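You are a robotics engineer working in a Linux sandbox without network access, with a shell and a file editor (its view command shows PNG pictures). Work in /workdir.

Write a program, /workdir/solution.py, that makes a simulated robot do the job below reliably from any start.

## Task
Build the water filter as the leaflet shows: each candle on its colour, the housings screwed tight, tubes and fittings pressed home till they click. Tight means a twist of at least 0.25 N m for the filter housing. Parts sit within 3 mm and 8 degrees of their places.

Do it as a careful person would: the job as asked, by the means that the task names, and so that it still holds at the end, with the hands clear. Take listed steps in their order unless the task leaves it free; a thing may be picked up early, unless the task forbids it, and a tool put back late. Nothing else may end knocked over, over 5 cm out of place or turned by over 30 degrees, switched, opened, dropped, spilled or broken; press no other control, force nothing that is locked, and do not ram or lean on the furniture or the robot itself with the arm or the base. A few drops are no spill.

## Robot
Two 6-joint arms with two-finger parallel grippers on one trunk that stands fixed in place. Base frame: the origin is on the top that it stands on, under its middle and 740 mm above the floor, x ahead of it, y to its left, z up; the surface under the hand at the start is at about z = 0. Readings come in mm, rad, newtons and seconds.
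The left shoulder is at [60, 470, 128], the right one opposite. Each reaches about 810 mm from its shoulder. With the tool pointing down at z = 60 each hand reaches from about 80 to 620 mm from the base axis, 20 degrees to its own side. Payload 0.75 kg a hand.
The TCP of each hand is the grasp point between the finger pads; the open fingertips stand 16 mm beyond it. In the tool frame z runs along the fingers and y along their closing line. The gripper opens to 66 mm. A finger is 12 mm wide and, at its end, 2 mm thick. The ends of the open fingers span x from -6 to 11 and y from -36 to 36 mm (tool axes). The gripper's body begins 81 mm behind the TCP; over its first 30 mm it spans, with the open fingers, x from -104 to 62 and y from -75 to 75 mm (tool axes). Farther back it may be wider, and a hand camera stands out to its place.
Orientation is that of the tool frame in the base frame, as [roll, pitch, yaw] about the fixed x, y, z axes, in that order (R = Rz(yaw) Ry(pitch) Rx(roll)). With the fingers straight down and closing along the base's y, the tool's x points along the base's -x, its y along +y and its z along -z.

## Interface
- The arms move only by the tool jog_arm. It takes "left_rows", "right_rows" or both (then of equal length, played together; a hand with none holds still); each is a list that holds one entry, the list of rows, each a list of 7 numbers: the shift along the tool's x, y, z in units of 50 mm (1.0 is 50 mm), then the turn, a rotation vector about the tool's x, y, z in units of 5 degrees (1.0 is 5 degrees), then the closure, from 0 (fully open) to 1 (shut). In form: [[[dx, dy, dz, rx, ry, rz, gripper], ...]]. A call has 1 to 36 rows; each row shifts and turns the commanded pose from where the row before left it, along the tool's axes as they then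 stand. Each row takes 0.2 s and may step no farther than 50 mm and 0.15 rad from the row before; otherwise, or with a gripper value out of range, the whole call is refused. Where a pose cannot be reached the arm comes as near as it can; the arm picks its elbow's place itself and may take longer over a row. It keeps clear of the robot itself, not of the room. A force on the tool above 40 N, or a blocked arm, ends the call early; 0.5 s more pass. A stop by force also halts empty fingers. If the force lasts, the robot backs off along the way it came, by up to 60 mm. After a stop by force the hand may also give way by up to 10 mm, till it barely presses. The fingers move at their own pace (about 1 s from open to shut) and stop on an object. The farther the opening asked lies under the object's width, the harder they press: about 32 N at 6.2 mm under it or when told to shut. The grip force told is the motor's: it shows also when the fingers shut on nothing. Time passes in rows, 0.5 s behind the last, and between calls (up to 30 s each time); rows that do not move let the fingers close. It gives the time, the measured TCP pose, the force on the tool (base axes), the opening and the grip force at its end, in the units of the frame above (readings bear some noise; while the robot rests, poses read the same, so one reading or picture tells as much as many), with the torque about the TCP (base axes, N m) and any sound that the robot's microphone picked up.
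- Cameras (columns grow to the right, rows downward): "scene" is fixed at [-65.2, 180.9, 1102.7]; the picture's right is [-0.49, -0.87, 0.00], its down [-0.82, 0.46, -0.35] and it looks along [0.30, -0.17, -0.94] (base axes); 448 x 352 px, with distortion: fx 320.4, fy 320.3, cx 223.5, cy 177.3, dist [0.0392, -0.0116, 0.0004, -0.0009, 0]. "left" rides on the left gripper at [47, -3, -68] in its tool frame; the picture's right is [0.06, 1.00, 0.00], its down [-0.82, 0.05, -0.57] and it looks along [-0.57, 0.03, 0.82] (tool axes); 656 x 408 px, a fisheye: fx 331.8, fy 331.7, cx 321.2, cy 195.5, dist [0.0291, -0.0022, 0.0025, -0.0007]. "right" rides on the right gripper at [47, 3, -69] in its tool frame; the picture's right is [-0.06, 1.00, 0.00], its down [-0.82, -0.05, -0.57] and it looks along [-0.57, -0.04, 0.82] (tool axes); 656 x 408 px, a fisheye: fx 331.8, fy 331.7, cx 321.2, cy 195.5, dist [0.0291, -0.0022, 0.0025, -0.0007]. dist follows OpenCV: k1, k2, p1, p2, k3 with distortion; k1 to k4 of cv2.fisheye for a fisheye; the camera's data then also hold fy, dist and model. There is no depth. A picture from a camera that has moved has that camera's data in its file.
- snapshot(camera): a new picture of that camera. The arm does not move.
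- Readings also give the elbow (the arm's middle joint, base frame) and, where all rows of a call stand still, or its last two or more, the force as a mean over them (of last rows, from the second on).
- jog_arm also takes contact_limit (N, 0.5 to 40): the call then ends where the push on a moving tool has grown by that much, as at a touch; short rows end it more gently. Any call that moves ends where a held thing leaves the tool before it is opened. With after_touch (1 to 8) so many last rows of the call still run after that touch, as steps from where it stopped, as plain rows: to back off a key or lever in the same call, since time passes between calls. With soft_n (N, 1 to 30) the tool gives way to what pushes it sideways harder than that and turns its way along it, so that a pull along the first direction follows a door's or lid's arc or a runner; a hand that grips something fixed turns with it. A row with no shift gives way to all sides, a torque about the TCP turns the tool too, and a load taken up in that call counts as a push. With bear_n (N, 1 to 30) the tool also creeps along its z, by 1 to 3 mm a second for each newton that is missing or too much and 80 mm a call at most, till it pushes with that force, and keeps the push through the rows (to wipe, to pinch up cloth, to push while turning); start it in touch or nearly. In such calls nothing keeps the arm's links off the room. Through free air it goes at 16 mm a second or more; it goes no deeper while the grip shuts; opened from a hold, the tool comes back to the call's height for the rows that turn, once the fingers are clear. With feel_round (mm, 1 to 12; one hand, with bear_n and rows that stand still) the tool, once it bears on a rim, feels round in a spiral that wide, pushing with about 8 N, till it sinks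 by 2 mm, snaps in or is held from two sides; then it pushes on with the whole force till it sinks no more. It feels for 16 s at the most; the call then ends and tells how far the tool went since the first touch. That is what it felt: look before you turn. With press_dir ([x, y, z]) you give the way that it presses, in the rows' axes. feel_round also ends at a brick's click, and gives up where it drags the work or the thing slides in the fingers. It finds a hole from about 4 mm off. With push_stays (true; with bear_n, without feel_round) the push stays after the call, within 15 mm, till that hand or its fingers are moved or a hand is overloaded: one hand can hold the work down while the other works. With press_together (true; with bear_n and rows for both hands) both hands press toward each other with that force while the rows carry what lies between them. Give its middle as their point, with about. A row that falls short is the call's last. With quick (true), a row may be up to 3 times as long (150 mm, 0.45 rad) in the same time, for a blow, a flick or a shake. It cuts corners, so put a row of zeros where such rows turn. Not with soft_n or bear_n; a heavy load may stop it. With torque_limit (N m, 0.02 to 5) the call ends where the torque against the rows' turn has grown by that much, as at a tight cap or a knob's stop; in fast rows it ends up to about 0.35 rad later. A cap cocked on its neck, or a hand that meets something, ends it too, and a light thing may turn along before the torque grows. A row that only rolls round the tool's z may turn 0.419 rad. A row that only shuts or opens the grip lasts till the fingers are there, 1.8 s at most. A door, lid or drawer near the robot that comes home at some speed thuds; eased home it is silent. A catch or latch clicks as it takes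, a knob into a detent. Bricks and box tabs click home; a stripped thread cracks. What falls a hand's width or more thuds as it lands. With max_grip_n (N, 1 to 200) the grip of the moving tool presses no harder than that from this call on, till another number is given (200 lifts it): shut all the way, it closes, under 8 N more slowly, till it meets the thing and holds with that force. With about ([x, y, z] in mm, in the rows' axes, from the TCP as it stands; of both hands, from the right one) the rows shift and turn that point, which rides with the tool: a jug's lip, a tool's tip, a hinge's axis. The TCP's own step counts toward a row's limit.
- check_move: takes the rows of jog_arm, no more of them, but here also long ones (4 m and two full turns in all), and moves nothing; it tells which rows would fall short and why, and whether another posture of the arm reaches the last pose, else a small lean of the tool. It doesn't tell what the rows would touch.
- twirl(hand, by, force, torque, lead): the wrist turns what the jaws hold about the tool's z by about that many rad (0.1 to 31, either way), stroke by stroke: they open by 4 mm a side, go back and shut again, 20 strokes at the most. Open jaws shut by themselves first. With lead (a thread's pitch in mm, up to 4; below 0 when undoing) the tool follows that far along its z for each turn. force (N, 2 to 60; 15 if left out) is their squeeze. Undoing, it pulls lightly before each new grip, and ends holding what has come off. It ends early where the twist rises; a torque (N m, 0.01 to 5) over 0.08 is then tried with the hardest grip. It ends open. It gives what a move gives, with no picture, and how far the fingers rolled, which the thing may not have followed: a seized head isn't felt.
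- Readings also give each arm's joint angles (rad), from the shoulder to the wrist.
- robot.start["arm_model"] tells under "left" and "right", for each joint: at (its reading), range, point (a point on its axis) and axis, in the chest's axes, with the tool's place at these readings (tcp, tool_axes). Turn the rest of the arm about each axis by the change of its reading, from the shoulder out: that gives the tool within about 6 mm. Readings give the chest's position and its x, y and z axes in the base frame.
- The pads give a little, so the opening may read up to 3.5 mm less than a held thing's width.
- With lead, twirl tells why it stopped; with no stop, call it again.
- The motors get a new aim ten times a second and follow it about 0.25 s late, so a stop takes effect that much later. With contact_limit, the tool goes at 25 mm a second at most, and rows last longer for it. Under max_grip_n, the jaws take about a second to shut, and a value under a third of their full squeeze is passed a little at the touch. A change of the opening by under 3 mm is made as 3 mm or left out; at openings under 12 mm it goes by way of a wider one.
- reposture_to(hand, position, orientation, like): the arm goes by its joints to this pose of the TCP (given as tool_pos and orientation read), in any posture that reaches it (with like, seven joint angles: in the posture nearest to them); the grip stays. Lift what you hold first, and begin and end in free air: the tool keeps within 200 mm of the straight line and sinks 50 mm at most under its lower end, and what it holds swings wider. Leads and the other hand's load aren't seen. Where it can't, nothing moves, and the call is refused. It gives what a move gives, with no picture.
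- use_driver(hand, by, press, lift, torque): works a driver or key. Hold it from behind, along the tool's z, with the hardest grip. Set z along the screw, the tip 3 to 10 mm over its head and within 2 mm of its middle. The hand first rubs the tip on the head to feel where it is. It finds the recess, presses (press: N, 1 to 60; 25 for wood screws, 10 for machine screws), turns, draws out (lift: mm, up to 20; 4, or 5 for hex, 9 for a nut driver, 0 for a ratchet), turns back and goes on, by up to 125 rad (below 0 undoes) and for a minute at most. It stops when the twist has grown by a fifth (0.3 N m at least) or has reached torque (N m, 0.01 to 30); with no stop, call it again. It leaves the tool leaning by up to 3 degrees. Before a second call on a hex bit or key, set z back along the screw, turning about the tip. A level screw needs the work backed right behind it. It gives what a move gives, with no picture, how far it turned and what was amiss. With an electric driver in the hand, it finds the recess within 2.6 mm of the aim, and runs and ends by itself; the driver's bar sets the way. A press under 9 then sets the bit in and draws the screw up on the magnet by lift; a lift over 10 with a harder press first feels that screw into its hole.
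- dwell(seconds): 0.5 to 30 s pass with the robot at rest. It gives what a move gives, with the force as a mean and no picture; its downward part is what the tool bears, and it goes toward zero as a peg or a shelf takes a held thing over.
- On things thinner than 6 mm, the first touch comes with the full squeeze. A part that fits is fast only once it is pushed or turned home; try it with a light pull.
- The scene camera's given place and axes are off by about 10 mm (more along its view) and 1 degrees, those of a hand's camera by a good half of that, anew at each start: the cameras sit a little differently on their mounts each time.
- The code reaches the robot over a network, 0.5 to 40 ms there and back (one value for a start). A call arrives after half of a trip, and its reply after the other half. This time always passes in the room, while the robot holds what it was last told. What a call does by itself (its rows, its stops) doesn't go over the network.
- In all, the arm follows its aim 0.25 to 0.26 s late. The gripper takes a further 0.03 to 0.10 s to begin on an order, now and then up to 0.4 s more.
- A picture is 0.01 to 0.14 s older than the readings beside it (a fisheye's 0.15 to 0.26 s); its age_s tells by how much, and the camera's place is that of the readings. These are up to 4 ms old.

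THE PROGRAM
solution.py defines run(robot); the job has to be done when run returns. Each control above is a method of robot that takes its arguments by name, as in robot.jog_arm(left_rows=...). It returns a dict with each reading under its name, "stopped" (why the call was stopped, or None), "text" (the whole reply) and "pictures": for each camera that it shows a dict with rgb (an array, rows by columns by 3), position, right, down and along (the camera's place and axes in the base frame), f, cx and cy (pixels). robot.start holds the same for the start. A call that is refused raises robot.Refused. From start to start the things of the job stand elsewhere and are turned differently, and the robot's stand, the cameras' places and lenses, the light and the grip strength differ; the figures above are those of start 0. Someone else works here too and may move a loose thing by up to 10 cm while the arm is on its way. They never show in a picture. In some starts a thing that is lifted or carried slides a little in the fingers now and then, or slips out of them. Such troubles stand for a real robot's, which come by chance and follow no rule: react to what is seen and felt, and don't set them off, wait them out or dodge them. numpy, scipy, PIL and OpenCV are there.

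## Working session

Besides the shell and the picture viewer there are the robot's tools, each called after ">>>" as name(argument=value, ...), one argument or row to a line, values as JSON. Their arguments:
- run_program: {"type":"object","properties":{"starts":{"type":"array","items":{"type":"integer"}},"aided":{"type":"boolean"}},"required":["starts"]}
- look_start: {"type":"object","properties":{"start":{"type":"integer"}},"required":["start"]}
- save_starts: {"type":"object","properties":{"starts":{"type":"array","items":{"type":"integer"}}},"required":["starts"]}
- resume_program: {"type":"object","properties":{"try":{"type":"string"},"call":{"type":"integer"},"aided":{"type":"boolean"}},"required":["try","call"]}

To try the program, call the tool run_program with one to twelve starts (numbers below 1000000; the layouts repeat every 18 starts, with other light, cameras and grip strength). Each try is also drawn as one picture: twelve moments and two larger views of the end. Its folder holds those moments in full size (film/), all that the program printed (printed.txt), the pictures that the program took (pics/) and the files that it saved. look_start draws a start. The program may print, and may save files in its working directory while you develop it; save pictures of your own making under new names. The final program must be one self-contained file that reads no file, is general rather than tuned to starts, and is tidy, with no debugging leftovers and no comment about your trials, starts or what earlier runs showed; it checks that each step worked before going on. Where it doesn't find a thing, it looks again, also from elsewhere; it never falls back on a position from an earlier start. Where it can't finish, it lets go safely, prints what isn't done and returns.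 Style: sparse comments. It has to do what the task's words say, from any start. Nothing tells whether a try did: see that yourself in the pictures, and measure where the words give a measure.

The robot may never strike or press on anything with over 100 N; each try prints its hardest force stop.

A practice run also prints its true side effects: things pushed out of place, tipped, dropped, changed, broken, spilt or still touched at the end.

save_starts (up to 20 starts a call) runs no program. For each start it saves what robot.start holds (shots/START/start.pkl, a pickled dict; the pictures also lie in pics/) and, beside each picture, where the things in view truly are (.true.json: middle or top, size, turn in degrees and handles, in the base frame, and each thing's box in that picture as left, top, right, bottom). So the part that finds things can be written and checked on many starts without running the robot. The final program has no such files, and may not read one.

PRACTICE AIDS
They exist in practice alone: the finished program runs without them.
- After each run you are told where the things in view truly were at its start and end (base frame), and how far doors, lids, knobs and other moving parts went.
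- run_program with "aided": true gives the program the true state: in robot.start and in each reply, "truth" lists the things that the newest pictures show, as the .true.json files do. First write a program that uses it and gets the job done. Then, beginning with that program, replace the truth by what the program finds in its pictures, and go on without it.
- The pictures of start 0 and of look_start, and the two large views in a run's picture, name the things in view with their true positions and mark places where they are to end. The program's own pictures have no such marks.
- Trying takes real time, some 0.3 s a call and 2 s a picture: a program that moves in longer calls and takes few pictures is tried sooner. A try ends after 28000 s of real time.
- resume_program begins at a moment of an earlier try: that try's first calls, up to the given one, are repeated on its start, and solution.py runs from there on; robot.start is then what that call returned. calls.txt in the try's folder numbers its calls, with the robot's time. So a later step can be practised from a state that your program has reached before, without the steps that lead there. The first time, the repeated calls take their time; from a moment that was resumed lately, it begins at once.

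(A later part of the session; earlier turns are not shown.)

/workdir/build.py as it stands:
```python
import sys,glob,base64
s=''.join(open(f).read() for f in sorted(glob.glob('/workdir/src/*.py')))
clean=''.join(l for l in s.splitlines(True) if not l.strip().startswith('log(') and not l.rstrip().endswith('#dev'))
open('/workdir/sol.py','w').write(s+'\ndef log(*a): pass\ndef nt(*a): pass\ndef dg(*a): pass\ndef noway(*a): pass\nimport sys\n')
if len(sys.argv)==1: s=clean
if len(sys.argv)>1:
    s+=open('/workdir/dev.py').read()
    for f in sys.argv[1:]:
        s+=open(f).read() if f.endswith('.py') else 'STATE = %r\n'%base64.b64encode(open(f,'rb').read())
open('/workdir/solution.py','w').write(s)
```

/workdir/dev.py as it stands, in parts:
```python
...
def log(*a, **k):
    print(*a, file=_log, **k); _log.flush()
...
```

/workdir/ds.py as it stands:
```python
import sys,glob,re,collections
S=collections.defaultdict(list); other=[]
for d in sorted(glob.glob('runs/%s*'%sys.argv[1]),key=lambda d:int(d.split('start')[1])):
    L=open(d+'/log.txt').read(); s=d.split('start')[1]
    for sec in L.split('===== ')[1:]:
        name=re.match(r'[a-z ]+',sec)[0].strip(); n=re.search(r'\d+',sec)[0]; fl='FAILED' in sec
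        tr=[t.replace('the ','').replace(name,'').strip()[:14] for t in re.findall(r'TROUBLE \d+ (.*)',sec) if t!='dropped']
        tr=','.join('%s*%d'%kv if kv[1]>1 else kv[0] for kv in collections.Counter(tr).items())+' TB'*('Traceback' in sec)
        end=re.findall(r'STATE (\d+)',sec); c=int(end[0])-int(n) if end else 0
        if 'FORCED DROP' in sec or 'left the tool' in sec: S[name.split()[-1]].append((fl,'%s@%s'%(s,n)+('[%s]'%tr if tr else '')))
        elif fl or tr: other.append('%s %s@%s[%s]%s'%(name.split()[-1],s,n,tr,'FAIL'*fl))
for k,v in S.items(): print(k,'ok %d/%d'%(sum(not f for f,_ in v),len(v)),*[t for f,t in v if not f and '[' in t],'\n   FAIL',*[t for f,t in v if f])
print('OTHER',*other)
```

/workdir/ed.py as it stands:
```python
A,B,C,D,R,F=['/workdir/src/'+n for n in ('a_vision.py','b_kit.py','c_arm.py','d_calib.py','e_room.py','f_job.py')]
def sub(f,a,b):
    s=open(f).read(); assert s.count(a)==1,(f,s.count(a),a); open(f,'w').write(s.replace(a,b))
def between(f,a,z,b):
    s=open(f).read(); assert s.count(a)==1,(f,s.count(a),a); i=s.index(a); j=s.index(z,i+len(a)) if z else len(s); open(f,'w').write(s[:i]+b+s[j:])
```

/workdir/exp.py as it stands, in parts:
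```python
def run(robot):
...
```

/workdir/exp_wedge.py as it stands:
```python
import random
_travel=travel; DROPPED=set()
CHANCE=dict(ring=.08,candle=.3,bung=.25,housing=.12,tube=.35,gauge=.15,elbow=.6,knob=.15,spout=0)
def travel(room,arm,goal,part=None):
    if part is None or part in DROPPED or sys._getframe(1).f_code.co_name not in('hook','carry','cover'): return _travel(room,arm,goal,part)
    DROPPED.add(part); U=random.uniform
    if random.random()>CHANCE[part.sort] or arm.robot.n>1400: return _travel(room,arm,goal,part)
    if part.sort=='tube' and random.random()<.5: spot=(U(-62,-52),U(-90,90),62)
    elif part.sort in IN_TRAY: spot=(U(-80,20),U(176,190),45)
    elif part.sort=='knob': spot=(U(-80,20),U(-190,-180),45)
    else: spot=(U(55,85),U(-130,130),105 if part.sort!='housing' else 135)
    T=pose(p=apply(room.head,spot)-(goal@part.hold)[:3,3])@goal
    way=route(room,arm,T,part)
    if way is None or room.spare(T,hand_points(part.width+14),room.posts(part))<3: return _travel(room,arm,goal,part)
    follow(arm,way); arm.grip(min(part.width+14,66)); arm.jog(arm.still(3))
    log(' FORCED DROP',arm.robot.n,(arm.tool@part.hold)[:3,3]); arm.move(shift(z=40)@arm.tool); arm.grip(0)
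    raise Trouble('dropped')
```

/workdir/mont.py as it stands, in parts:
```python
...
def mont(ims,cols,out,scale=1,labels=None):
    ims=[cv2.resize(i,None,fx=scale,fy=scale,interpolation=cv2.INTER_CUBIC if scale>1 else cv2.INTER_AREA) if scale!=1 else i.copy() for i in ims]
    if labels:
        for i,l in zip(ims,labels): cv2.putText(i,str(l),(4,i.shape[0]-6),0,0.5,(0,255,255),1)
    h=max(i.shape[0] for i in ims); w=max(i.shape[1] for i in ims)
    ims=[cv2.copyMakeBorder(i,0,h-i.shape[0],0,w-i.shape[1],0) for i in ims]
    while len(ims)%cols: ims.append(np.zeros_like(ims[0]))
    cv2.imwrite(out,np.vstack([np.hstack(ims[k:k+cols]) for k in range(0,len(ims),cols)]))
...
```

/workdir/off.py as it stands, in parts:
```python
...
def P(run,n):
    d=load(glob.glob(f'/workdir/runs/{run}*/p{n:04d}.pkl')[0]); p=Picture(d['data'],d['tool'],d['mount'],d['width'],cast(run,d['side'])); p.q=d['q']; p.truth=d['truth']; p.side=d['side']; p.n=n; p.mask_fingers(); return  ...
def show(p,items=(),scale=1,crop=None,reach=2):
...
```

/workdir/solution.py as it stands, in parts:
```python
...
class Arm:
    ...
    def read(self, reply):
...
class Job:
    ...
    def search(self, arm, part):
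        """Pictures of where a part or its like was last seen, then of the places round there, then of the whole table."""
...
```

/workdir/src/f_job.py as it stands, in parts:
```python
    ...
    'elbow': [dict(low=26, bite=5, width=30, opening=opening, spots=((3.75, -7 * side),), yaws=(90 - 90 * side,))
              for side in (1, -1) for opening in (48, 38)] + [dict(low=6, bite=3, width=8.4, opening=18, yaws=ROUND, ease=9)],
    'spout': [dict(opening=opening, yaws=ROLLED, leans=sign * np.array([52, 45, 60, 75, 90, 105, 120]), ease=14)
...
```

```bash
cd /workdir && sed -i 's/width=8.4, opening=18/width=9, opening=18/' src/f_job.py && python3 build.py exp.py exp_wedge.py && cp src/* src_040/
```

```text
(no output)
```

>>> run_program(
  starts=[152,153,154,155,156,157,158,159,160,161,162,163],
  aided=true,
)

```text
start 152: the program ran to its end; ended at 2338 s after 1483 calls; force stops 0; side effects: none; picture: runs/040_start152/film.png
truly, at the start (base frame, mm): sealing ring middle [220.0, -461.0, 18.0], turned -91.0 degrees; sediment candle middle [408.0, -128.0, 38.0], turned -97.0 degrees; candle bung middle [168.0, -583.0, 14.0], turned -73.0 degrees; sealing ring middle [308.0, -462.0, 18.0], turned -91.0 degrees; carbon candle middle [391.0, 46.0, 38.0], turned -103.0 degrees; candle bung middle [224.0, -566.0, 14.0], turned -73.0 degrees; sealing ring middle [396.0, -464.0, 18.0], turned -91.0 degrees; mineral candle middle [415.0, -71.0, 38.0], turned -92.0 degrees; candle bung middle [279.0, -549.0, 14.0], turned -73.0 degrees; filter housing middle [401.0, -204.0, 50.0], turned -98.0 degrees; filter housing middle [404.0, -311.0, 50.0], turned -83.0 degrees; filter housing middle [404.0, -392.0, 50.0], turned -91.0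 degrees; link tube middle [121.0, 56.0, 32.0], turned -71.0 degrees; link tube middle [168.0, 72.0, 32.0], turned -71.0 degrees; inlet elbow middle [261.0, 87.0, 25.0], turned -71.0 degrees; pressure gauge middle [214.0, 115.0, 26.0], turned -71.0 degrees
truly, at the end (base frame, mm): sealing ring middle [309.0, -99.0, 32.0], turned -34.0 degrees; sediment candle middle [308.0, -99.0, 82.0], turned 54.0 degrees; candle bung middle [309.0, -99.0, 120.0], turned -149.0 degrees; sealing ring middle [307.0, -190.0, 32.0], turned -45.0 degrees; carbon candle middle [307.0, -190.0, 82.0], turned -106.0 degrees; candle bung middle [307.0, -190.0, 121.0], turned -75.0 degrees; sealing ring middle [306.0, -280.0, 32.0], turned -92.0 degrees; mineral candle middle [306.0, -280.0, 82.0], turned -99.0 degrees; candle bung middle [306.0, -279.0, 120.0], turned -104.0 degrees; filter housing middle [309.0, -100.0, 84.0], turned -92.0 degrees; filter housing middle [306.0, -280.0, 84.0], turned -59.0 degrees; filter housing middle [307.0, -190.0, 84.0], turned -127.0 degrees; link tube middle [241.0, -144.0, 57.0], turned -91.0 degrees; link tube middle [240.0, -234.0, 57.0], turned -91.0 degrees; inlet elbow middle [309.0, -35.0, 51.0], turned -87.0 degrees; pressure gauge middle [242.0, -69.0, 51.0], turned -91.0 degrees

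start 153: the program ran to its end; ended at 1753 s after 1196 calls; force stops 1, the hardest at 40 N; side effects: none; picture: runs/040_start153/film.png
truly, at the start (base frame, mm): sealing ring middle [198.0, -441.0, 18.0], turned -88.0 degrees; sediment candle middle [456.0, -116.0, 38.0], turned -92.0 degrees; candle bung middle [269.0, -547.0, 14.0], turned -81.0 degrees; sealing ring middle [286.0, -439.0, 18.0], turned -88.0 degrees; carbon candle middle [423.0, 31.0, 38.0], turned -100.0 degrees; candle bung middle [326.0, -538.0, 14.0], turned -81.0 degrees; sealing ring middle [374.0, -436.0, 18.0], turned -88.0 degrees; mineral candle middle [391.0, -33.0, 38.0], turned -78.0 degrees; candle bung middle [384.0, -529.0, 14.0], turned -81.0 degrees; filter housing middle [470.0, -181.0, 50.0], turned -85.0 degrees; filter housing middle [423.0, -264.0, 50.0], turned -84.0 degrees; filter housing middle [454.0, -375.0, 50.0], turned -86.0 degrees; link tube middle [214.0, 156.0, 32.0], turned -97.0 degrees; link tube middle [263.0, 149.0, 32.0], turned -97.0 degrees; inlet elbow middle [353.0, 121.0, 25.0], turned -97.0 degrees; pressure gauge middle [323.0, 167.0, 26.0], turned -97.0 degrees
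truly, at the end (base frame, mm): sealing ring middle [311.0, -71.0, 32.0], turned -64.0 degrees; sediment candle middle [311.0, -71.0, 82.0], turned -121.0 degrees; candle bung middle [310.0, -71.0, 120.0], turned 47.0 degrees; sealing ring middle [312.0, -161.0, 32.0], turned -42.0 degrees; carbon candle middle [312.0, -161.0, 82.0], turned -101.0 degrees; candle bung middle [312.0, -161.0, 120.0], turned -83.0 degrees; sealing ring middle [313.0, -251.0, 32.0], turned -56.0 degrees; mineral candle middle [452.0, -229.0, 18.0], turned 10.0 degrees; candle bung middle [445.0, -191.0, 18.0], turned -177.0 degrees; filter housing middle [313.0, -251.0, 84.0], turned -87.0 degrees; filter housing middle [312.0, -161.0, 84.0], turned -79.0 degrees; filter housing middle [311.0, -71.0, 84.0], turned -41.0 degrees; link tube middle [246.0, -208.0, 57.0], turned -89.0 degrees; link tube middle [244.0, -118.0, 57.0], turned -90.0 degrees; inlet elbow middle [310.0, -6.0, 51.0], turned -90.0 degrees; pressure gauge middle [243.0, -42.0, 51.0], turned -90.0 degrees

start 154: the program ran to its end; ended at 1876 s after 1246 calls; force stops 0; side effects: none; picture: runs/040_start154/film.png
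truly, at the start (base frame, mm): sealing ring middle [273.0, -441.0, 18.0], turned -93.0 degrees; sediment candle middle [376.0, -103.0, 38.0], turned -91.0 degrees; candle bung middle [176.0, -562.0, 14.0], turned -88.0 degrees; sealing ring middle [361.0, -446.0, 18.0], turned -93.0 degrees; carbon candle middle [384.0, -26.0, 38.0], turned -68.0 degrees; candle bung middle [234.0, -560.0, 14.0], turned -88.0 degrees; sealing ring middle [449.0, -451.0, 18.0], turned -93.0 degrees; mineral candle middle [449.0, -76.0, 38.0], turned -82.0 degrees; candle bung middle [292.0, -558.0, 14.0], turned -88.0 degrees; filter housing middle [403.0, -174.0, 50.0], turned -74.0 degrees; filter housing middle [415.0, -267.0, 50.0], turned -91.0 degrees; filter housing middle [424.0, -349.0, 50.0], turned -82.0 degrees; link tube middle [294.0, 125.0, 32.0], turned -75.0 degrees; link tube middle [342.0, 138.0, 32.0], turned -75.0 degrees; pressure gauge middle [391.0, 177.0, 26.0], turned -75.0 degrees; filter spout middle [478.0, 184.0, 87.0], turned 105.0 degrees
truly, at the end (base frame, mm): sealing ring middle [292.0, -74.0, 32.0], turned -48.0 degrees; sediment candle middle [292.0, -74.0, 82.0], turned -117.0 degrees; candle bung middle [292.0, -74.0, 120.0], turned 170.0 degrees; sealing ring middle [299.0, -164.0, 32.0], turned -103.0 degrees; carbon candle middle [298.0, -164.0, 82.0], turned 15.0 degrees; candle bung middle [298.0, -164.0, 120.0], turned -109.0 degrees; sealing ring middle [306.0, -253.0, 32.0], turned -57.0 degrees; mineral candle middle [306.0, -253.0, 82.0], turned -93.0 degrees; candle bung middle [306.0, -253.0, 120.0], turned -127.0 degrees; filter housing middle [292.0, -74.0, 84.0], turned -48.0 degrees; filter housing middle [306.0, -253.0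, 84.0], turned -83.0 degrees; filter housing middle [299.0, -164.0, 84.0], turned -102.0 degrees; link tube middle [236.0, -214.0, 57.0], turned -86.0 degrees; link tube middle [229.0, -124.0, 57.0], turned -85.0 degrees; inlet elbow middle [287.0, -9.0, 51.0], turned -83.0 degrees; pressure gauge middle [223.0, -49.0, 51.0], turned -86.0 degrees

start 155: the program ran to its end; ended at 2527 s after 1530 calls; force stops 1, the hardest at 40 N; side effects: none; picture: runs/040_start155/film.png
truly, at the start (base frame, mm): sealing ring middle [240.0, -486.0, 18.0], turned -89.0 degrees; sediment candle middle [408.0, -134.0, 38.0], turned -90.0 degrees; candle bung middle [245.0, -592.0, 14.0], turned -73.0 degrees; sealing ring middle [328.0, -484.0, 18.0], turned -89.0 degrees; carbon candle middle [451.0, 17.0, 38.0], turned -80.0 degrees; candle bung middle [301.0, -575.0, 14.0], turned -73.0 degrees; sealing ring middle [416.0, -482.0, 18.0], turned -89.0 degrees; mineral candle middle [418.0, -57.0, 38.0], turned -98.0 degrees; candle bung middle [356.0, -559.0, 14.0], turned -73.0 degrees; filter housing middle [418.0, -217.0, 50.0], turned -81.0 degrees; filter housing middle [419.0, -302.0, 50.0], turned -75.0 degrees; filter housing middle [395.0, -400.0, 50.0], turned -87.0 degrees; link tube middle [230.0, 117.0, 32.0], turned -87.0 degrees; link tube middle [280.0, 120.0, 32.0], turned -87.0 degrees; inlet elbow middle [373.0, 109.0, 25.0], turned -87.0 degrees; pressure gauge middle [335.0, 149.0, 26.0], turned -87.0 degrees
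truly, at the end (base frame, mm): sealing ring middle [306.0, -166.0, 32.0], turned -22.0 degrees; sediment candle middle [307.0, -166.0, 82.0], turned 68.0 degrees; candle bung middle [307.0, -165.0, 120.0], turned -141.0 degrees; sealing ring middle [322.0, -255.0, 32.0], turned -16.0 degrees; carbon candle middle [322.0, -255.0, 82.0], turned -83.0 degrees; candle bung middle [322.0, -255.0, 120.0], turned -80.0 degrees; mineral candle middle [338.0, -343.0, 82.0], turned -104.0 degrees; candle bung middle [338.0, -343.0, 120.0], turned -92.0 degrees; filter housing middle [338.0, -343.0, 84.0], turned -55.0 degrees; filter housing middle [322.0, -255.0, 84.0], turned -69.0 degrees; filter housing middle [307.0, -166.0, 84.0], turned -32.0 degrees; link tube middle [264.0, -311.0, 57.0], turned -80.0 degrees; link tube middle [249.0, -223.0, 57.0], turned -80.0 degrees; inlet elbow middle [295.0, -102.0, 51.0], turned -80.0 degrees; pressure gauge middle [235.0, -148.0, 51.0], turned -80.0 degrees; filter spout middle [350.0, -431.0, 113.0], turned -86.0 degrees

start 156: the program ran to its end; ended at 2093 s after 1301 calls; force stops 0; side effects: none; picture: runs/040_start156/film.png
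truly, at the start (base frame, mm): sealing ring middle [236.0, -454.0, 18.0], turned -87.0 degrees; sediment candle middle [405.0, -103.0, 38.0], turned -87.0 degrees; candle bung middle [260.0, -570.0, 14.0], turned -89.0 degrees; sealing ring middle [324.0, -450.0, 18.0], turned -87.0 degrees; carbon candle middle [404.0, 56.0, 38.0], turned -97.0 degrees; candle bung middle [318.0, -569.0, 14.0], turned -89.0 degrees; sealing ring middle [412.0, -446.0, 18.0], turned -87.0 degrees; mineral candle middle [408.0, -22.0, 38.0], turned -83.0 degrees; candle bung middle [376.0, -568.0, 14.0], turned -89.0 degrees; filter housing middle [413.0, -180.0, 50.0], turned -92.0 degrees; filter housing middle [398.0, -275.0, 50.0], turned -87.0 degrees; filter housing middle [407.0, -361.0, 50.0], turned -87.0 degrees; link tube middle [124.0, 68.0, 32.0], turned -80.0 degrees; link tube middle [173.0, 77.0, 32.0], turned -80.0 degrees; inlet elbow middle [268.0, 77.0, 25.0], turned -80.0 degrees; pressure gauge middle [225.0, 112.0, 26.0], turned -80.0 degrees
truly, at the end (base frame, mm): sealing ring middle [303.0, -80.0, 32.0], turned -45.0 degrees; sediment candle middle [303.0, -80.0, 82.0], turned -112.0 degrees; candle bung middle [303.0, -81.0, 120.0], turned 91.0 degrees; sealing ring middle [307.0, -170.0, 32.0], turned -41.0 degrees; carbon candle middle [307.0, -170.0, 82.0], turned -152.0 degrees; candle bung middle [306.0, -170.0, 120.0], turned -159.0 degrees; sealing ring middle [311.0, -260.0, 32.0], turned -26.0 degrees; mineral candle middle [311.0, -259.0, 82.0], turned -42.0 degrees; candle bung middle [311.0, -259.0, 120.0], turned -132.0 degrees; filter housing middle [303.0, -80.0, 84.0], turned -84.0 degrees; filter housing middle [311.0, -260.0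, 84.0], turned -73.0 degrees; filter housing middle [307.0, -170.0, 84.0], turned -93.0 degrees; link tube middle [242.0, -217.0, 57.0], turned 92.0 degrees; link tube middle [238.0, -128.0, 57.0], turned -88.0 degrees; inlet elbow middle [300.0, -15.0, 51.0], turned -87.0 degrees; pressure gauge middle [235.0, -53.0, 51.0], turned -90.0 degrees

start 157: the program ran to its end; ended at 2546 s after 1614 calls; force stops 1, the hardest at 40 N; side effects: none; picture: runs/040_start157/film.png
truly, at the start (base frame, mm): sealing ring middle [207.0, -471.0, 18.0], turned -91.0 degrees; sediment candle middle [385.0, -99.0, 38.0], turned -98.0 degrees; candle bung middle [195.0, -581.0, 14.0], turned -87.0 degrees; sealing ring middle [295.0, -472.0, 18.0], turned -91.0 degrees; carbon candle middle [456.0, -93.0, 38.0], turned -85.0 degrees; candle bung middle [253.0, -577.0, 14.0], turned -87.0 degrees; sealing ring middle [383.0, -473.0, 18.0], turned -91.0 degrees; mineral candle middle [391.0, -39.0, 38.0], turned -90.0 degrees; candle bung middle [311.0, -574.0, 14.0], turned -87.0 degrees; filter housing middle [419.0, -181.0, 50.0], turned -84.0 degrees; filter housing middle [397.0, -263.0, 50.0], turned -87.0 degrees; filter housing middle [444.0, -358.0, 50.0], turned -117.0 degrees; link tube middle [244.0, 128.0, 32.0], turned -95.0 degrees; link tube middle [294.0, 124.0, 32.0], turned -95.0 degrees; inlet elbow middle [385.0, 100.0, 25.0], turned -95.0 degrees; pressure gauge middle [353.0, 145.0, 26.0], turned -95.0 degrees
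truly, at the end (base frame, mm): sealing ring middle [281.0, -94.0, 32.0], turned -55.0 degrees; sediment candle middle [281.0, -94.0, 82.0], turned -151.0 degrees; candle bung middle [282.0, -94.0, 120.0], turned 175.0 degrees; sealing ring middle [284.0, -183.0, 32.0], turned -41.0 degrees; carbon candle middle [284.0, -183.0, 82.0], turned -85.0 degrees; candle bung middle [283.0, -184.0, 120.0], turned -98.0 degrees; sealing ring middle [287.0, -273.0, 32.0], turned -41.0 degrees; mineral candle middle [287.0, -273.0, 82.0], turned -95.0 degrees; candle bung middle [288.0, -273.0, 120.0], turned -80.0 degrees; filter housing middle [284.0, -183.0, 84.0], turned -51.0 degrees; filter housing middle [281.0, -93.0, 84.0], turned -92.0 degrees; filter housing middle [287.0, -273.0, 84.0], turned 66.0 degrees; link tube middle [219.0, -231.0, 57.0], turned -88.0 degrees; link tube middle [216.0, -141.0, 57.0], turned -88.0 degrees; inlet elbow middle [279.0, -28.0, 51.0], turned -88.0 degrees; pressure gauge middle [213.0, -65.0, 51.0], turned -86.0 degrees

start 158: the program ran to its end; ended at 1996 s after 1334 calls; force stops 1, the hardest at 45 N; side effects: none; picture: runs/040_start158/film.png
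truly, at the start (base frame, mm): sealing ring middle [361.0, -456.0, 18.0], turned -86.0 degrees; sediment candle middle [405.0, -112.0, 38.0], turned -89.0 degrees; candle bung middle [199.0, -556.0, 14.0], turned -90.0 degrees; sealing ring middle [448.0, -449.0, 18.0], turned -86.0 degrees; carbon candle middle [446.0, -37.0, 38.0], turned -56.0 degrees; candle bung middle [257.0, -556.0, 14.0], turned -90.0 degrees; sealing ring middle [536.0, -443.0, 18.0], turned -86.0 degrees; mineral candle middle [460.0, -101.0, 38.0], turned -77.0 degrees; candle bung middle [315.0, -557.0, 14.0], turned -90.0 degrees; filter housing middle [412.0, -184.0, 50.0], turned -108.0 degrees; filter housing middle [436.0, -280.0, 50.0], turned -101.0 degrees; filter housing middle [440.0, -359.0, 50.0], turned -89.0 degrees; link tube middle [122.0, 101.0, 32.0], turned -95.0 degrees; link tube middle [171.0, 96.0, 32.0], turned -95.0 degrees; inlet elbow middle [263.0, 72.0, 25.0], turned -95.0 degrees; pressure gauge middle [230.0, 117.0, 26.0], turned -95.0 degrees
truly, at the end (base frame, mm): sealing ring middle [308.0, -86.0, 32.0], turned -30.0 degrees; sediment candle middle [308.0, -87.0, 82.0], turned 87.0 degrees; candle bung middle [309.0, -86.0, 120.0], turned 136.0 degrees; sealing ring middle [311.0, -176.0, 32.0], turned -49.0 degrees; carbon candle middle [310.0, -177.0, 82.0], turned -51.0 degrees; candle bung middle [310.0, -177.0, 120.0], turned -117.0 degrees; sealing ring middle [312.0, -266.0, 32.0], turned -42.0 degrees; mineral candle middle [312.0, -266.0, 82.0], turned -139.0 degrees; candle bung middle [312.0, -266.0, 120.0], turned -118.0 degrees; filter housing middle [309.0, -86.0, 84.0], turned -114.0 degrees; filter housing middle [312.0, -266.0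, 84.0], turned 124.0 degrees; filter housing middle [311.0, -176.0, 84.0], turned -97.0 degrees; link tube middle [245.0, -223.0, 57.0], turned -90.0 degrees; link tube middle [243.0, -133.0, 57.0], turned -90.0 degrees; inlet elbow middle [308.0, -21.0, 51.0], turned -89.0 degrees; pressure gauge middle [241.0, -58.0, 51.0], turned -90.0 degrees

start 159: the program ran to its end; ended at 1822 s after 1219 calls; force stops 0; side effects: none; picture: runs/040_start159/film.png
truly, at the start (base frame, mm): sealing ring middle [284.0, -464.0, 18.0], turned -85.0 degrees; sediment candle middle [392.0, -55.0, 38.0], turned -88.0 degrees; candle bung middle [173.0, -570.0, 14.0], turned -85.0 degrees; sealing ring middle [371.0, -456.0, 18.0], turned -85.0 degrees; carbon candle middle [458.0, 14.0, 38.0], turned -79.0 degrees; candle bung middle [231.0, -565.0, 14.0], turned -85.0 degrees; sealing ring middle [459.0, -447.0, 18.0], turned -85.0 degrees; mineral candle middle [453.0, -42.0, 38.0], turned -90.0 degrees; candle bung middle [288.0, -560.0, 14.0], turned -85.0 degrees; filter housing middle [404.0, -180.0, 50.0], turned -85.0 degrees; filter housing middle [415.0, -257.0, 50.0], turned -97.0 degrees; filter housing middle [457.0, -345.0, 50.0], turned -74.0 degrees; link tube middle [260.0, 119.0, 32.0], turned -87.0 degrees; link tube middle [310.0, 121.0, 32.0], turned -87.0 degrees; inlet elbow middle [404.0, 109.0, 25.0], turned -87.0 degrees; pressure gauge middle [366.0, 150.0, 26.0], turned -87.0 degrees
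truly, at the end (base frame, mm): sealing ring middle [305.0, -93.0, 32.0], turned -19.0 degrees; sediment candle middle [305.0, -93.0, 82.0], turned -84.0 degrees; candle bung middle [305.0, -93.0, 120.0], turned -172.0 degrees; sealing ring middle [313.0, -182.0, 32.0], turned -34.0 degrees; carbon candle middle [314.0, -182.0, 82.0], turned 130.0 degrees; candle bung middle [313.0, -182.0, 120.0], turned -94.0 degrees; sealing ring middle [321.0, -272.0, 32.0], turned -45.0 degrees; mineral candle middle [321.0, -272.0, 82.0], turned -60.0 degrees; candle bung middle [321.0, -272.0, 120.0], turned -105.0 degrees; filter housing middle [321.0, -272.0, 84.0], turned -76.0 degrees; filter housing middle [306.0, -93.0, 84.0], turned -112.0 degrees; filter housing middle [313.0, -182.0, 84.0], turned -59.0 degrees; link tube middle [250.0, -233.0, 57.0], turned -85.0 degrees; link tube middle [243.0, -144.0, 57.0], turned -85.0 degrees; inlet elbow middle [300.0, -28.0, 51.0], turned -86.0 degrees; pressure gauge middle [237.0, -68.0, 51.0], turned -87.0 degrees

start 160: the program ran to its end; ended at 1993 s after 1268 calls; force stops 4, the hardest at 46 N; side effects: none; picture: runs/040_start160/film.png
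truly, at the start (base frame, mm): sealing ring middle [255.0, -443.0, 18.0], turned -91.0 degrees; sediment candle middle [393.0, -94.0, 38.0], turned -79.0 degrees; candle bung middle [245.0, -544.0, 14.0], turned -95.0 degrees; sealing ring middle [343.0, -444.0, 18.0], turned -91.0 degrees; carbon candle middle [472.0, -22.0, 38.0], turned -93.0 degrees; candle bung middle [303.0, -549.0, 14.0], turned -95.0 degrees; sealing ring middle [431.0, -445.0, 18.0], turned -91.0 degrees; mineral candle middle [405.0, -26.0, 38.0], turned -86.0 degrees; candle bung middle [361.0, -554.0, 14.0], turned -95.0 degrees; filter housing middle [465.0, -173.0, 50.0], turned -92.0 degrees; filter housing middle [483.0, -256.0, 50.0], turned -82.0 degrees; filter housing middle [456.0, -342.0, 50.0], turned -93.0 degrees; link tube middle [277.0, 146.0, 32.0], turned -93.0 degrees; link tube middle [327.0, 144.0, 32.0], turned -93.0 degrees; inlet elbow middle [419.0, 123.0, 25.0], turned -93.0 degrees; pressure gauge middle [385.0, 167.0, 26.0], turned -93.0 degrees
truly, at the end (base frame, mm): sealing ring middle [313.0, -76.0, 32.0], turned -42.0 degrees; sediment candle middle [312.0, -76.0, 82.0], turned -63.0 degrees; candle bung middle [312.0, -75.0, 120.0], turned 0.0 degrees; sealing ring middle [319.0, -166.0, 32.0], turned -41.0 degrees; carbon candle middle [319.0, -166.0, 82.0], turned -89.0 degrees; candle bung middle [319.0, -166.0, 120.0], turned -88.0 degrees; sealing ring middle [327.0, -255.0, 32.0], turned -54.0 degrees; mineral candle middle [327.0, -255.0, 82.0], turned -110.0 degrees; candle bung middle [374.0, 71.0, 9.0], turned -104.0 degrees; filter housing middle [327.0, -256.0, 84.0], turned 138.0 degrees; filter housing middle [320.0, -166.0, 84.0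], turned -87.0 degrees; filter housing middle [313.0, -76.0, 84.0], turned -67.0 degrees; link tube middle [256.0, -216.0, 57.0], turned -86.0 degrees; link tube middle [249.0, -127.0, 57.0], turned -85.0 degrees; inlet elbow middle [308.0, -11.0, 51.0], turned -86.0 degrees; pressure gauge middle [244.0, -51.0, 51.0], turned -85.0 degrees

start 161: the program ran to its end; ended at 2120 s after 1339 calls; force stops 0; side effects: none; picture: runs/040_start161/film.png
truly, at the start (base frame, mm): sealing ring middle [287.0, -469.0, 18.0], turned -91.0 degrees; sediment candle middle [381.0, -118.0, 38.0], turned -94.0 degrees; candle bung middle [228.0, -582.0, 14.0], turned -74.0 degrees; sealing ring middle [375.0, -470.0, 18.0], turned -91.0 degrees; carbon candle middle [280.0, 29.0, 38.0], turned -111.0 degrees; candle bung middle [283.0, -566.0, 14.0], turned -74.0 degrees; sealing ring middle [463.0, -471.0, 18.0], turned -91.0 degrees; mineral candle middle [410.0, -55.0, 38.0], turned -81.0 degrees; candle bung middle [339.0, -549.0, 14.0], turned -74.0 degrees; filter housing middle [405.0, -196.0, 50.0], turned -84.0 degrees; filter housing middle [401.0, -295.0, 50.0], turned -96.0 degrees; filter housing middle [416.0, -381.0, 50.0], turned -88.0 degrees; link tube middle [289.0, 118.0, 32.0], turned -83.0 degrees; link tube middle [339.0, 124.0, 32.0], turned -83.0 degrees; inlet elbow middle [433.0, 118.0, 25.0], turned -83.0 degrees; pressure gauge middle [392.0, 156.0, 26.0], turned -83.0 degrees
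truly, at the end (base frame, mm): sealing ring middle [300.0, -99.0, 32.0], turned -47.0 degrees; sediment candle middle [300.0, -99.0, 82.0], turned -103.0 degrees; candle bung middle [300.0, -99.0, 120.0], turned 0.0 degrees; sealing ring middle [305.0, -189.0, 32.0], turned -40.0 degrees; carbon candle middle [305.0, -189.0, 82.0], turned -132.0 degrees; candle bung middle [305.0, -188.0, 120.0], turned 153.0 degrees; sealing ring middle [310.0, -279.0, 32.0], turned -58.0 degrees; mineral candle middle [309.0, -279.0, 82.0], turned -94.0 degrees; candle bung middle [310.0, -278.0, 120.0], turned -102.0 degrees; filter housing middle [305.0, -189.0, 84.0], turned -85.0 degrees; filter housing middle [310.0, -279.0, 84.0], turned -88.0 degrees; filter housing middle [300.0, -99.0, 84.0], turned -48.0 degrees; link tube middle [240.0, -237.0, 57.0], turned 94.0 degrees; link tube middle [236.0, -147.0, 57.0], turned 94.0 degrees; inlet elbow middle [297.0, -35.0, 51.0], turned -88.0 degrees; pressure gauge middle [232.0, -73.0, 51.0], turned -87.0 degrees

start 162: the program ran to its end; ended at 1905 s after 1289 calls; force stops 0; side effects: none; picture: runs/040_start162/film.png
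truly, at the start (base frame, mm): sealing ring middle [234.0, -460.0, 18.0], turned -86.0 degrees; sediment candle middle [420.0, -96.0, 38.0], turned -89.0 degrees; candle bung middle [254.0, -550.0, 14.0], turned -95.0 degrees; sealing ring middle [322.0, -454.0, 18.0], turned -86.0 degrees; carbon candle middle [335.0, 37.0, 38.0], turned -95.0 degrees; candle bung middle [312.0, -555.0, 14.0], turned -95.0 degrees; sealing ring middle [409.0, -448.0, 18.0], turned -86.0 degrees; mineral candle middle [388.0, -42.0, 38.0], turned -81.0 degrees; candle bung middle [370.0, -560.0, 14.0], turned -95.0 degrees; filter housing middle [407.0, -197.0, 50.0], turned -83.0 degrees; filter housing middle [408.0, -273.0, 50.0], turned -85.0 degrees; filter housing middle [414.0, -374.0, 50.0], turned -91.0 degrees; link tube middle [216.0, 143.0, 32.0], turned -93.0 degrees; link tube middle [266.0, 140.0, 32.0], turned -93.0 degrees; inlet elbow middle [358.0, 118.0, 25.0], turned -93.0 degrees; pressure gauge middle [324.0, 162.0, 26.0], turned -93.0 degrees
truly, at the end (base frame, mm): sealing ring middle [307.0, -82.0, 32.0], turned -45.0 degrees; sediment candle middle [307.0, -82.0, 82.0], turned -101.0 degrees; candle bung middle [307.0, -82.0, 120.0], turned -2.0 degrees; sealing ring middle [310.0, -172.0, 32.0], turned -47.0 degrees; carbon candle middle [311.0, -172.0, 82.0], turned -102.0 degrees; candle bung middle [311.0, -171.0, 120.0], turned -94.0 degrees; sealing ring middle [314.0, -262.0, 32.0], turned -88.0 degrees; mineral candle middle [314.0, -262.0, 82.0], turned 154.0 degrees; candle bung middle [315.0, -262.0, 120.0], turned -112.0 degrees; filter housing middle [310.0, -172.0, 84.0], turned -97.0 degrees; filter housing middle [307.0, -82.0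, 84.0], turned -90.0 degrees; filter housing middle [314.0, -262.0, 84.0], turned -75.0 degrees; link tube middle [242.0, -131.0, 57.0], turned -88.0 degrees; link tube middle [245.0, -219.0, 57.0], turned 92.0 degrees; inlet elbow middle [304.0, -17.0, 51.0], turned -88.0 degrees; pressure gauge middle [239.0, -55.0, 51.0], turned -87.0 degrees

start 163: the program ran to its end; ended at 1953 s after 1290 calls; force stops 0; side effects: none; picture: runs/040_start163/film.png
truly, at the start (base frame, mm): sealing ring middle [227.0, -451.0, 18.0], turned -86.0 degrees; sediment candle middle [394.0, -105.0, 38.0], turned -78.0 degrees; candle bung middle [177.0, -569.0, 14.0], turned -71.0 degrees; sealing ring middle [315.0, -445.0, 18.0], turned -86.0 degrees; carbon candle middle [457.0, -18.0, 38.0], turned -93.0 degrees; candle bung middle [232.0, -551.0, 14.0], turned -71.0 degrees; sealing ring middle [403.0, -438.0, 18.0], turned -86.0 degrees; mineral candle middle [373.0, -31.0, 38.0], turned -73.0 degrees; candle bung middle [287.0, -532.0, 14.0], turned -71.0 degrees; filter housing middle [425.0, -173.0, 50.0], turned -96.0 degrees; filter housing middle [394.0, -261.0, 50.0], turned -88.0 degrees; filter housing middle [442.0, -354.0, 50.0], turned -91.0 degrees; link tube middle [124.0, 121.0, 32.0], turned -92.0 degrees; link tube middle [174.0, 120.0, 32.0], turned -92.0 degrees; inlet elbow middle [266.0, 100.0, 25.0], turned -92.0 degrees; pressure gauge middle [231.0, 144.0, 26.0], turned -92.0 degrees
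truly, at the end (base frame, mm): sealing ring middle [286.0, -83.0, 32.0], turned -13.0 degrees; sediment candle middle [286.0, -84.0, 82.0], turned -102.0 degrees; candle bung middle [286.0, -84.0, 120.0], turned -142.0 degrees; sealing ring middle [291.0, -174.0, 32.0], turned -44.0 degrees; carbon candle middle [290.0, -173.0, 82.0], turned -100.0 degrees; candle bung middle [290.0, -173.0, 120.0], turned -82.0 degrees; sealing ring middle [294.0, -263.0, 32.0], turned -71.0 degrees; mineral candle middle [295.0, -263.0, 82.0], turned -82.0 degrees; candle bung middle [294.0, -263.0, 120.0], turned -101.0 degrees; filter housing middle [286.0, -83.0, 84.0], turned -77.0 degrees; filter housing middle [290.0, -173.0, 84.0], turned -92.0 degrees; filter housing middle [294.0, -263.0, 84.0], turned -60.0 degrees; link tube middle [225.0, -222.0, 57.0], turned -88.0 degrees; link tube middle [221.0, -131.0, 57.0], turned 93.0 degrees; inlet elbow middle [283.0, -18.0, 51.0], turned -88.0 degrees; pressure gauge middle [218.0, -56.0, 51.0], turned -89.0 degrees
```

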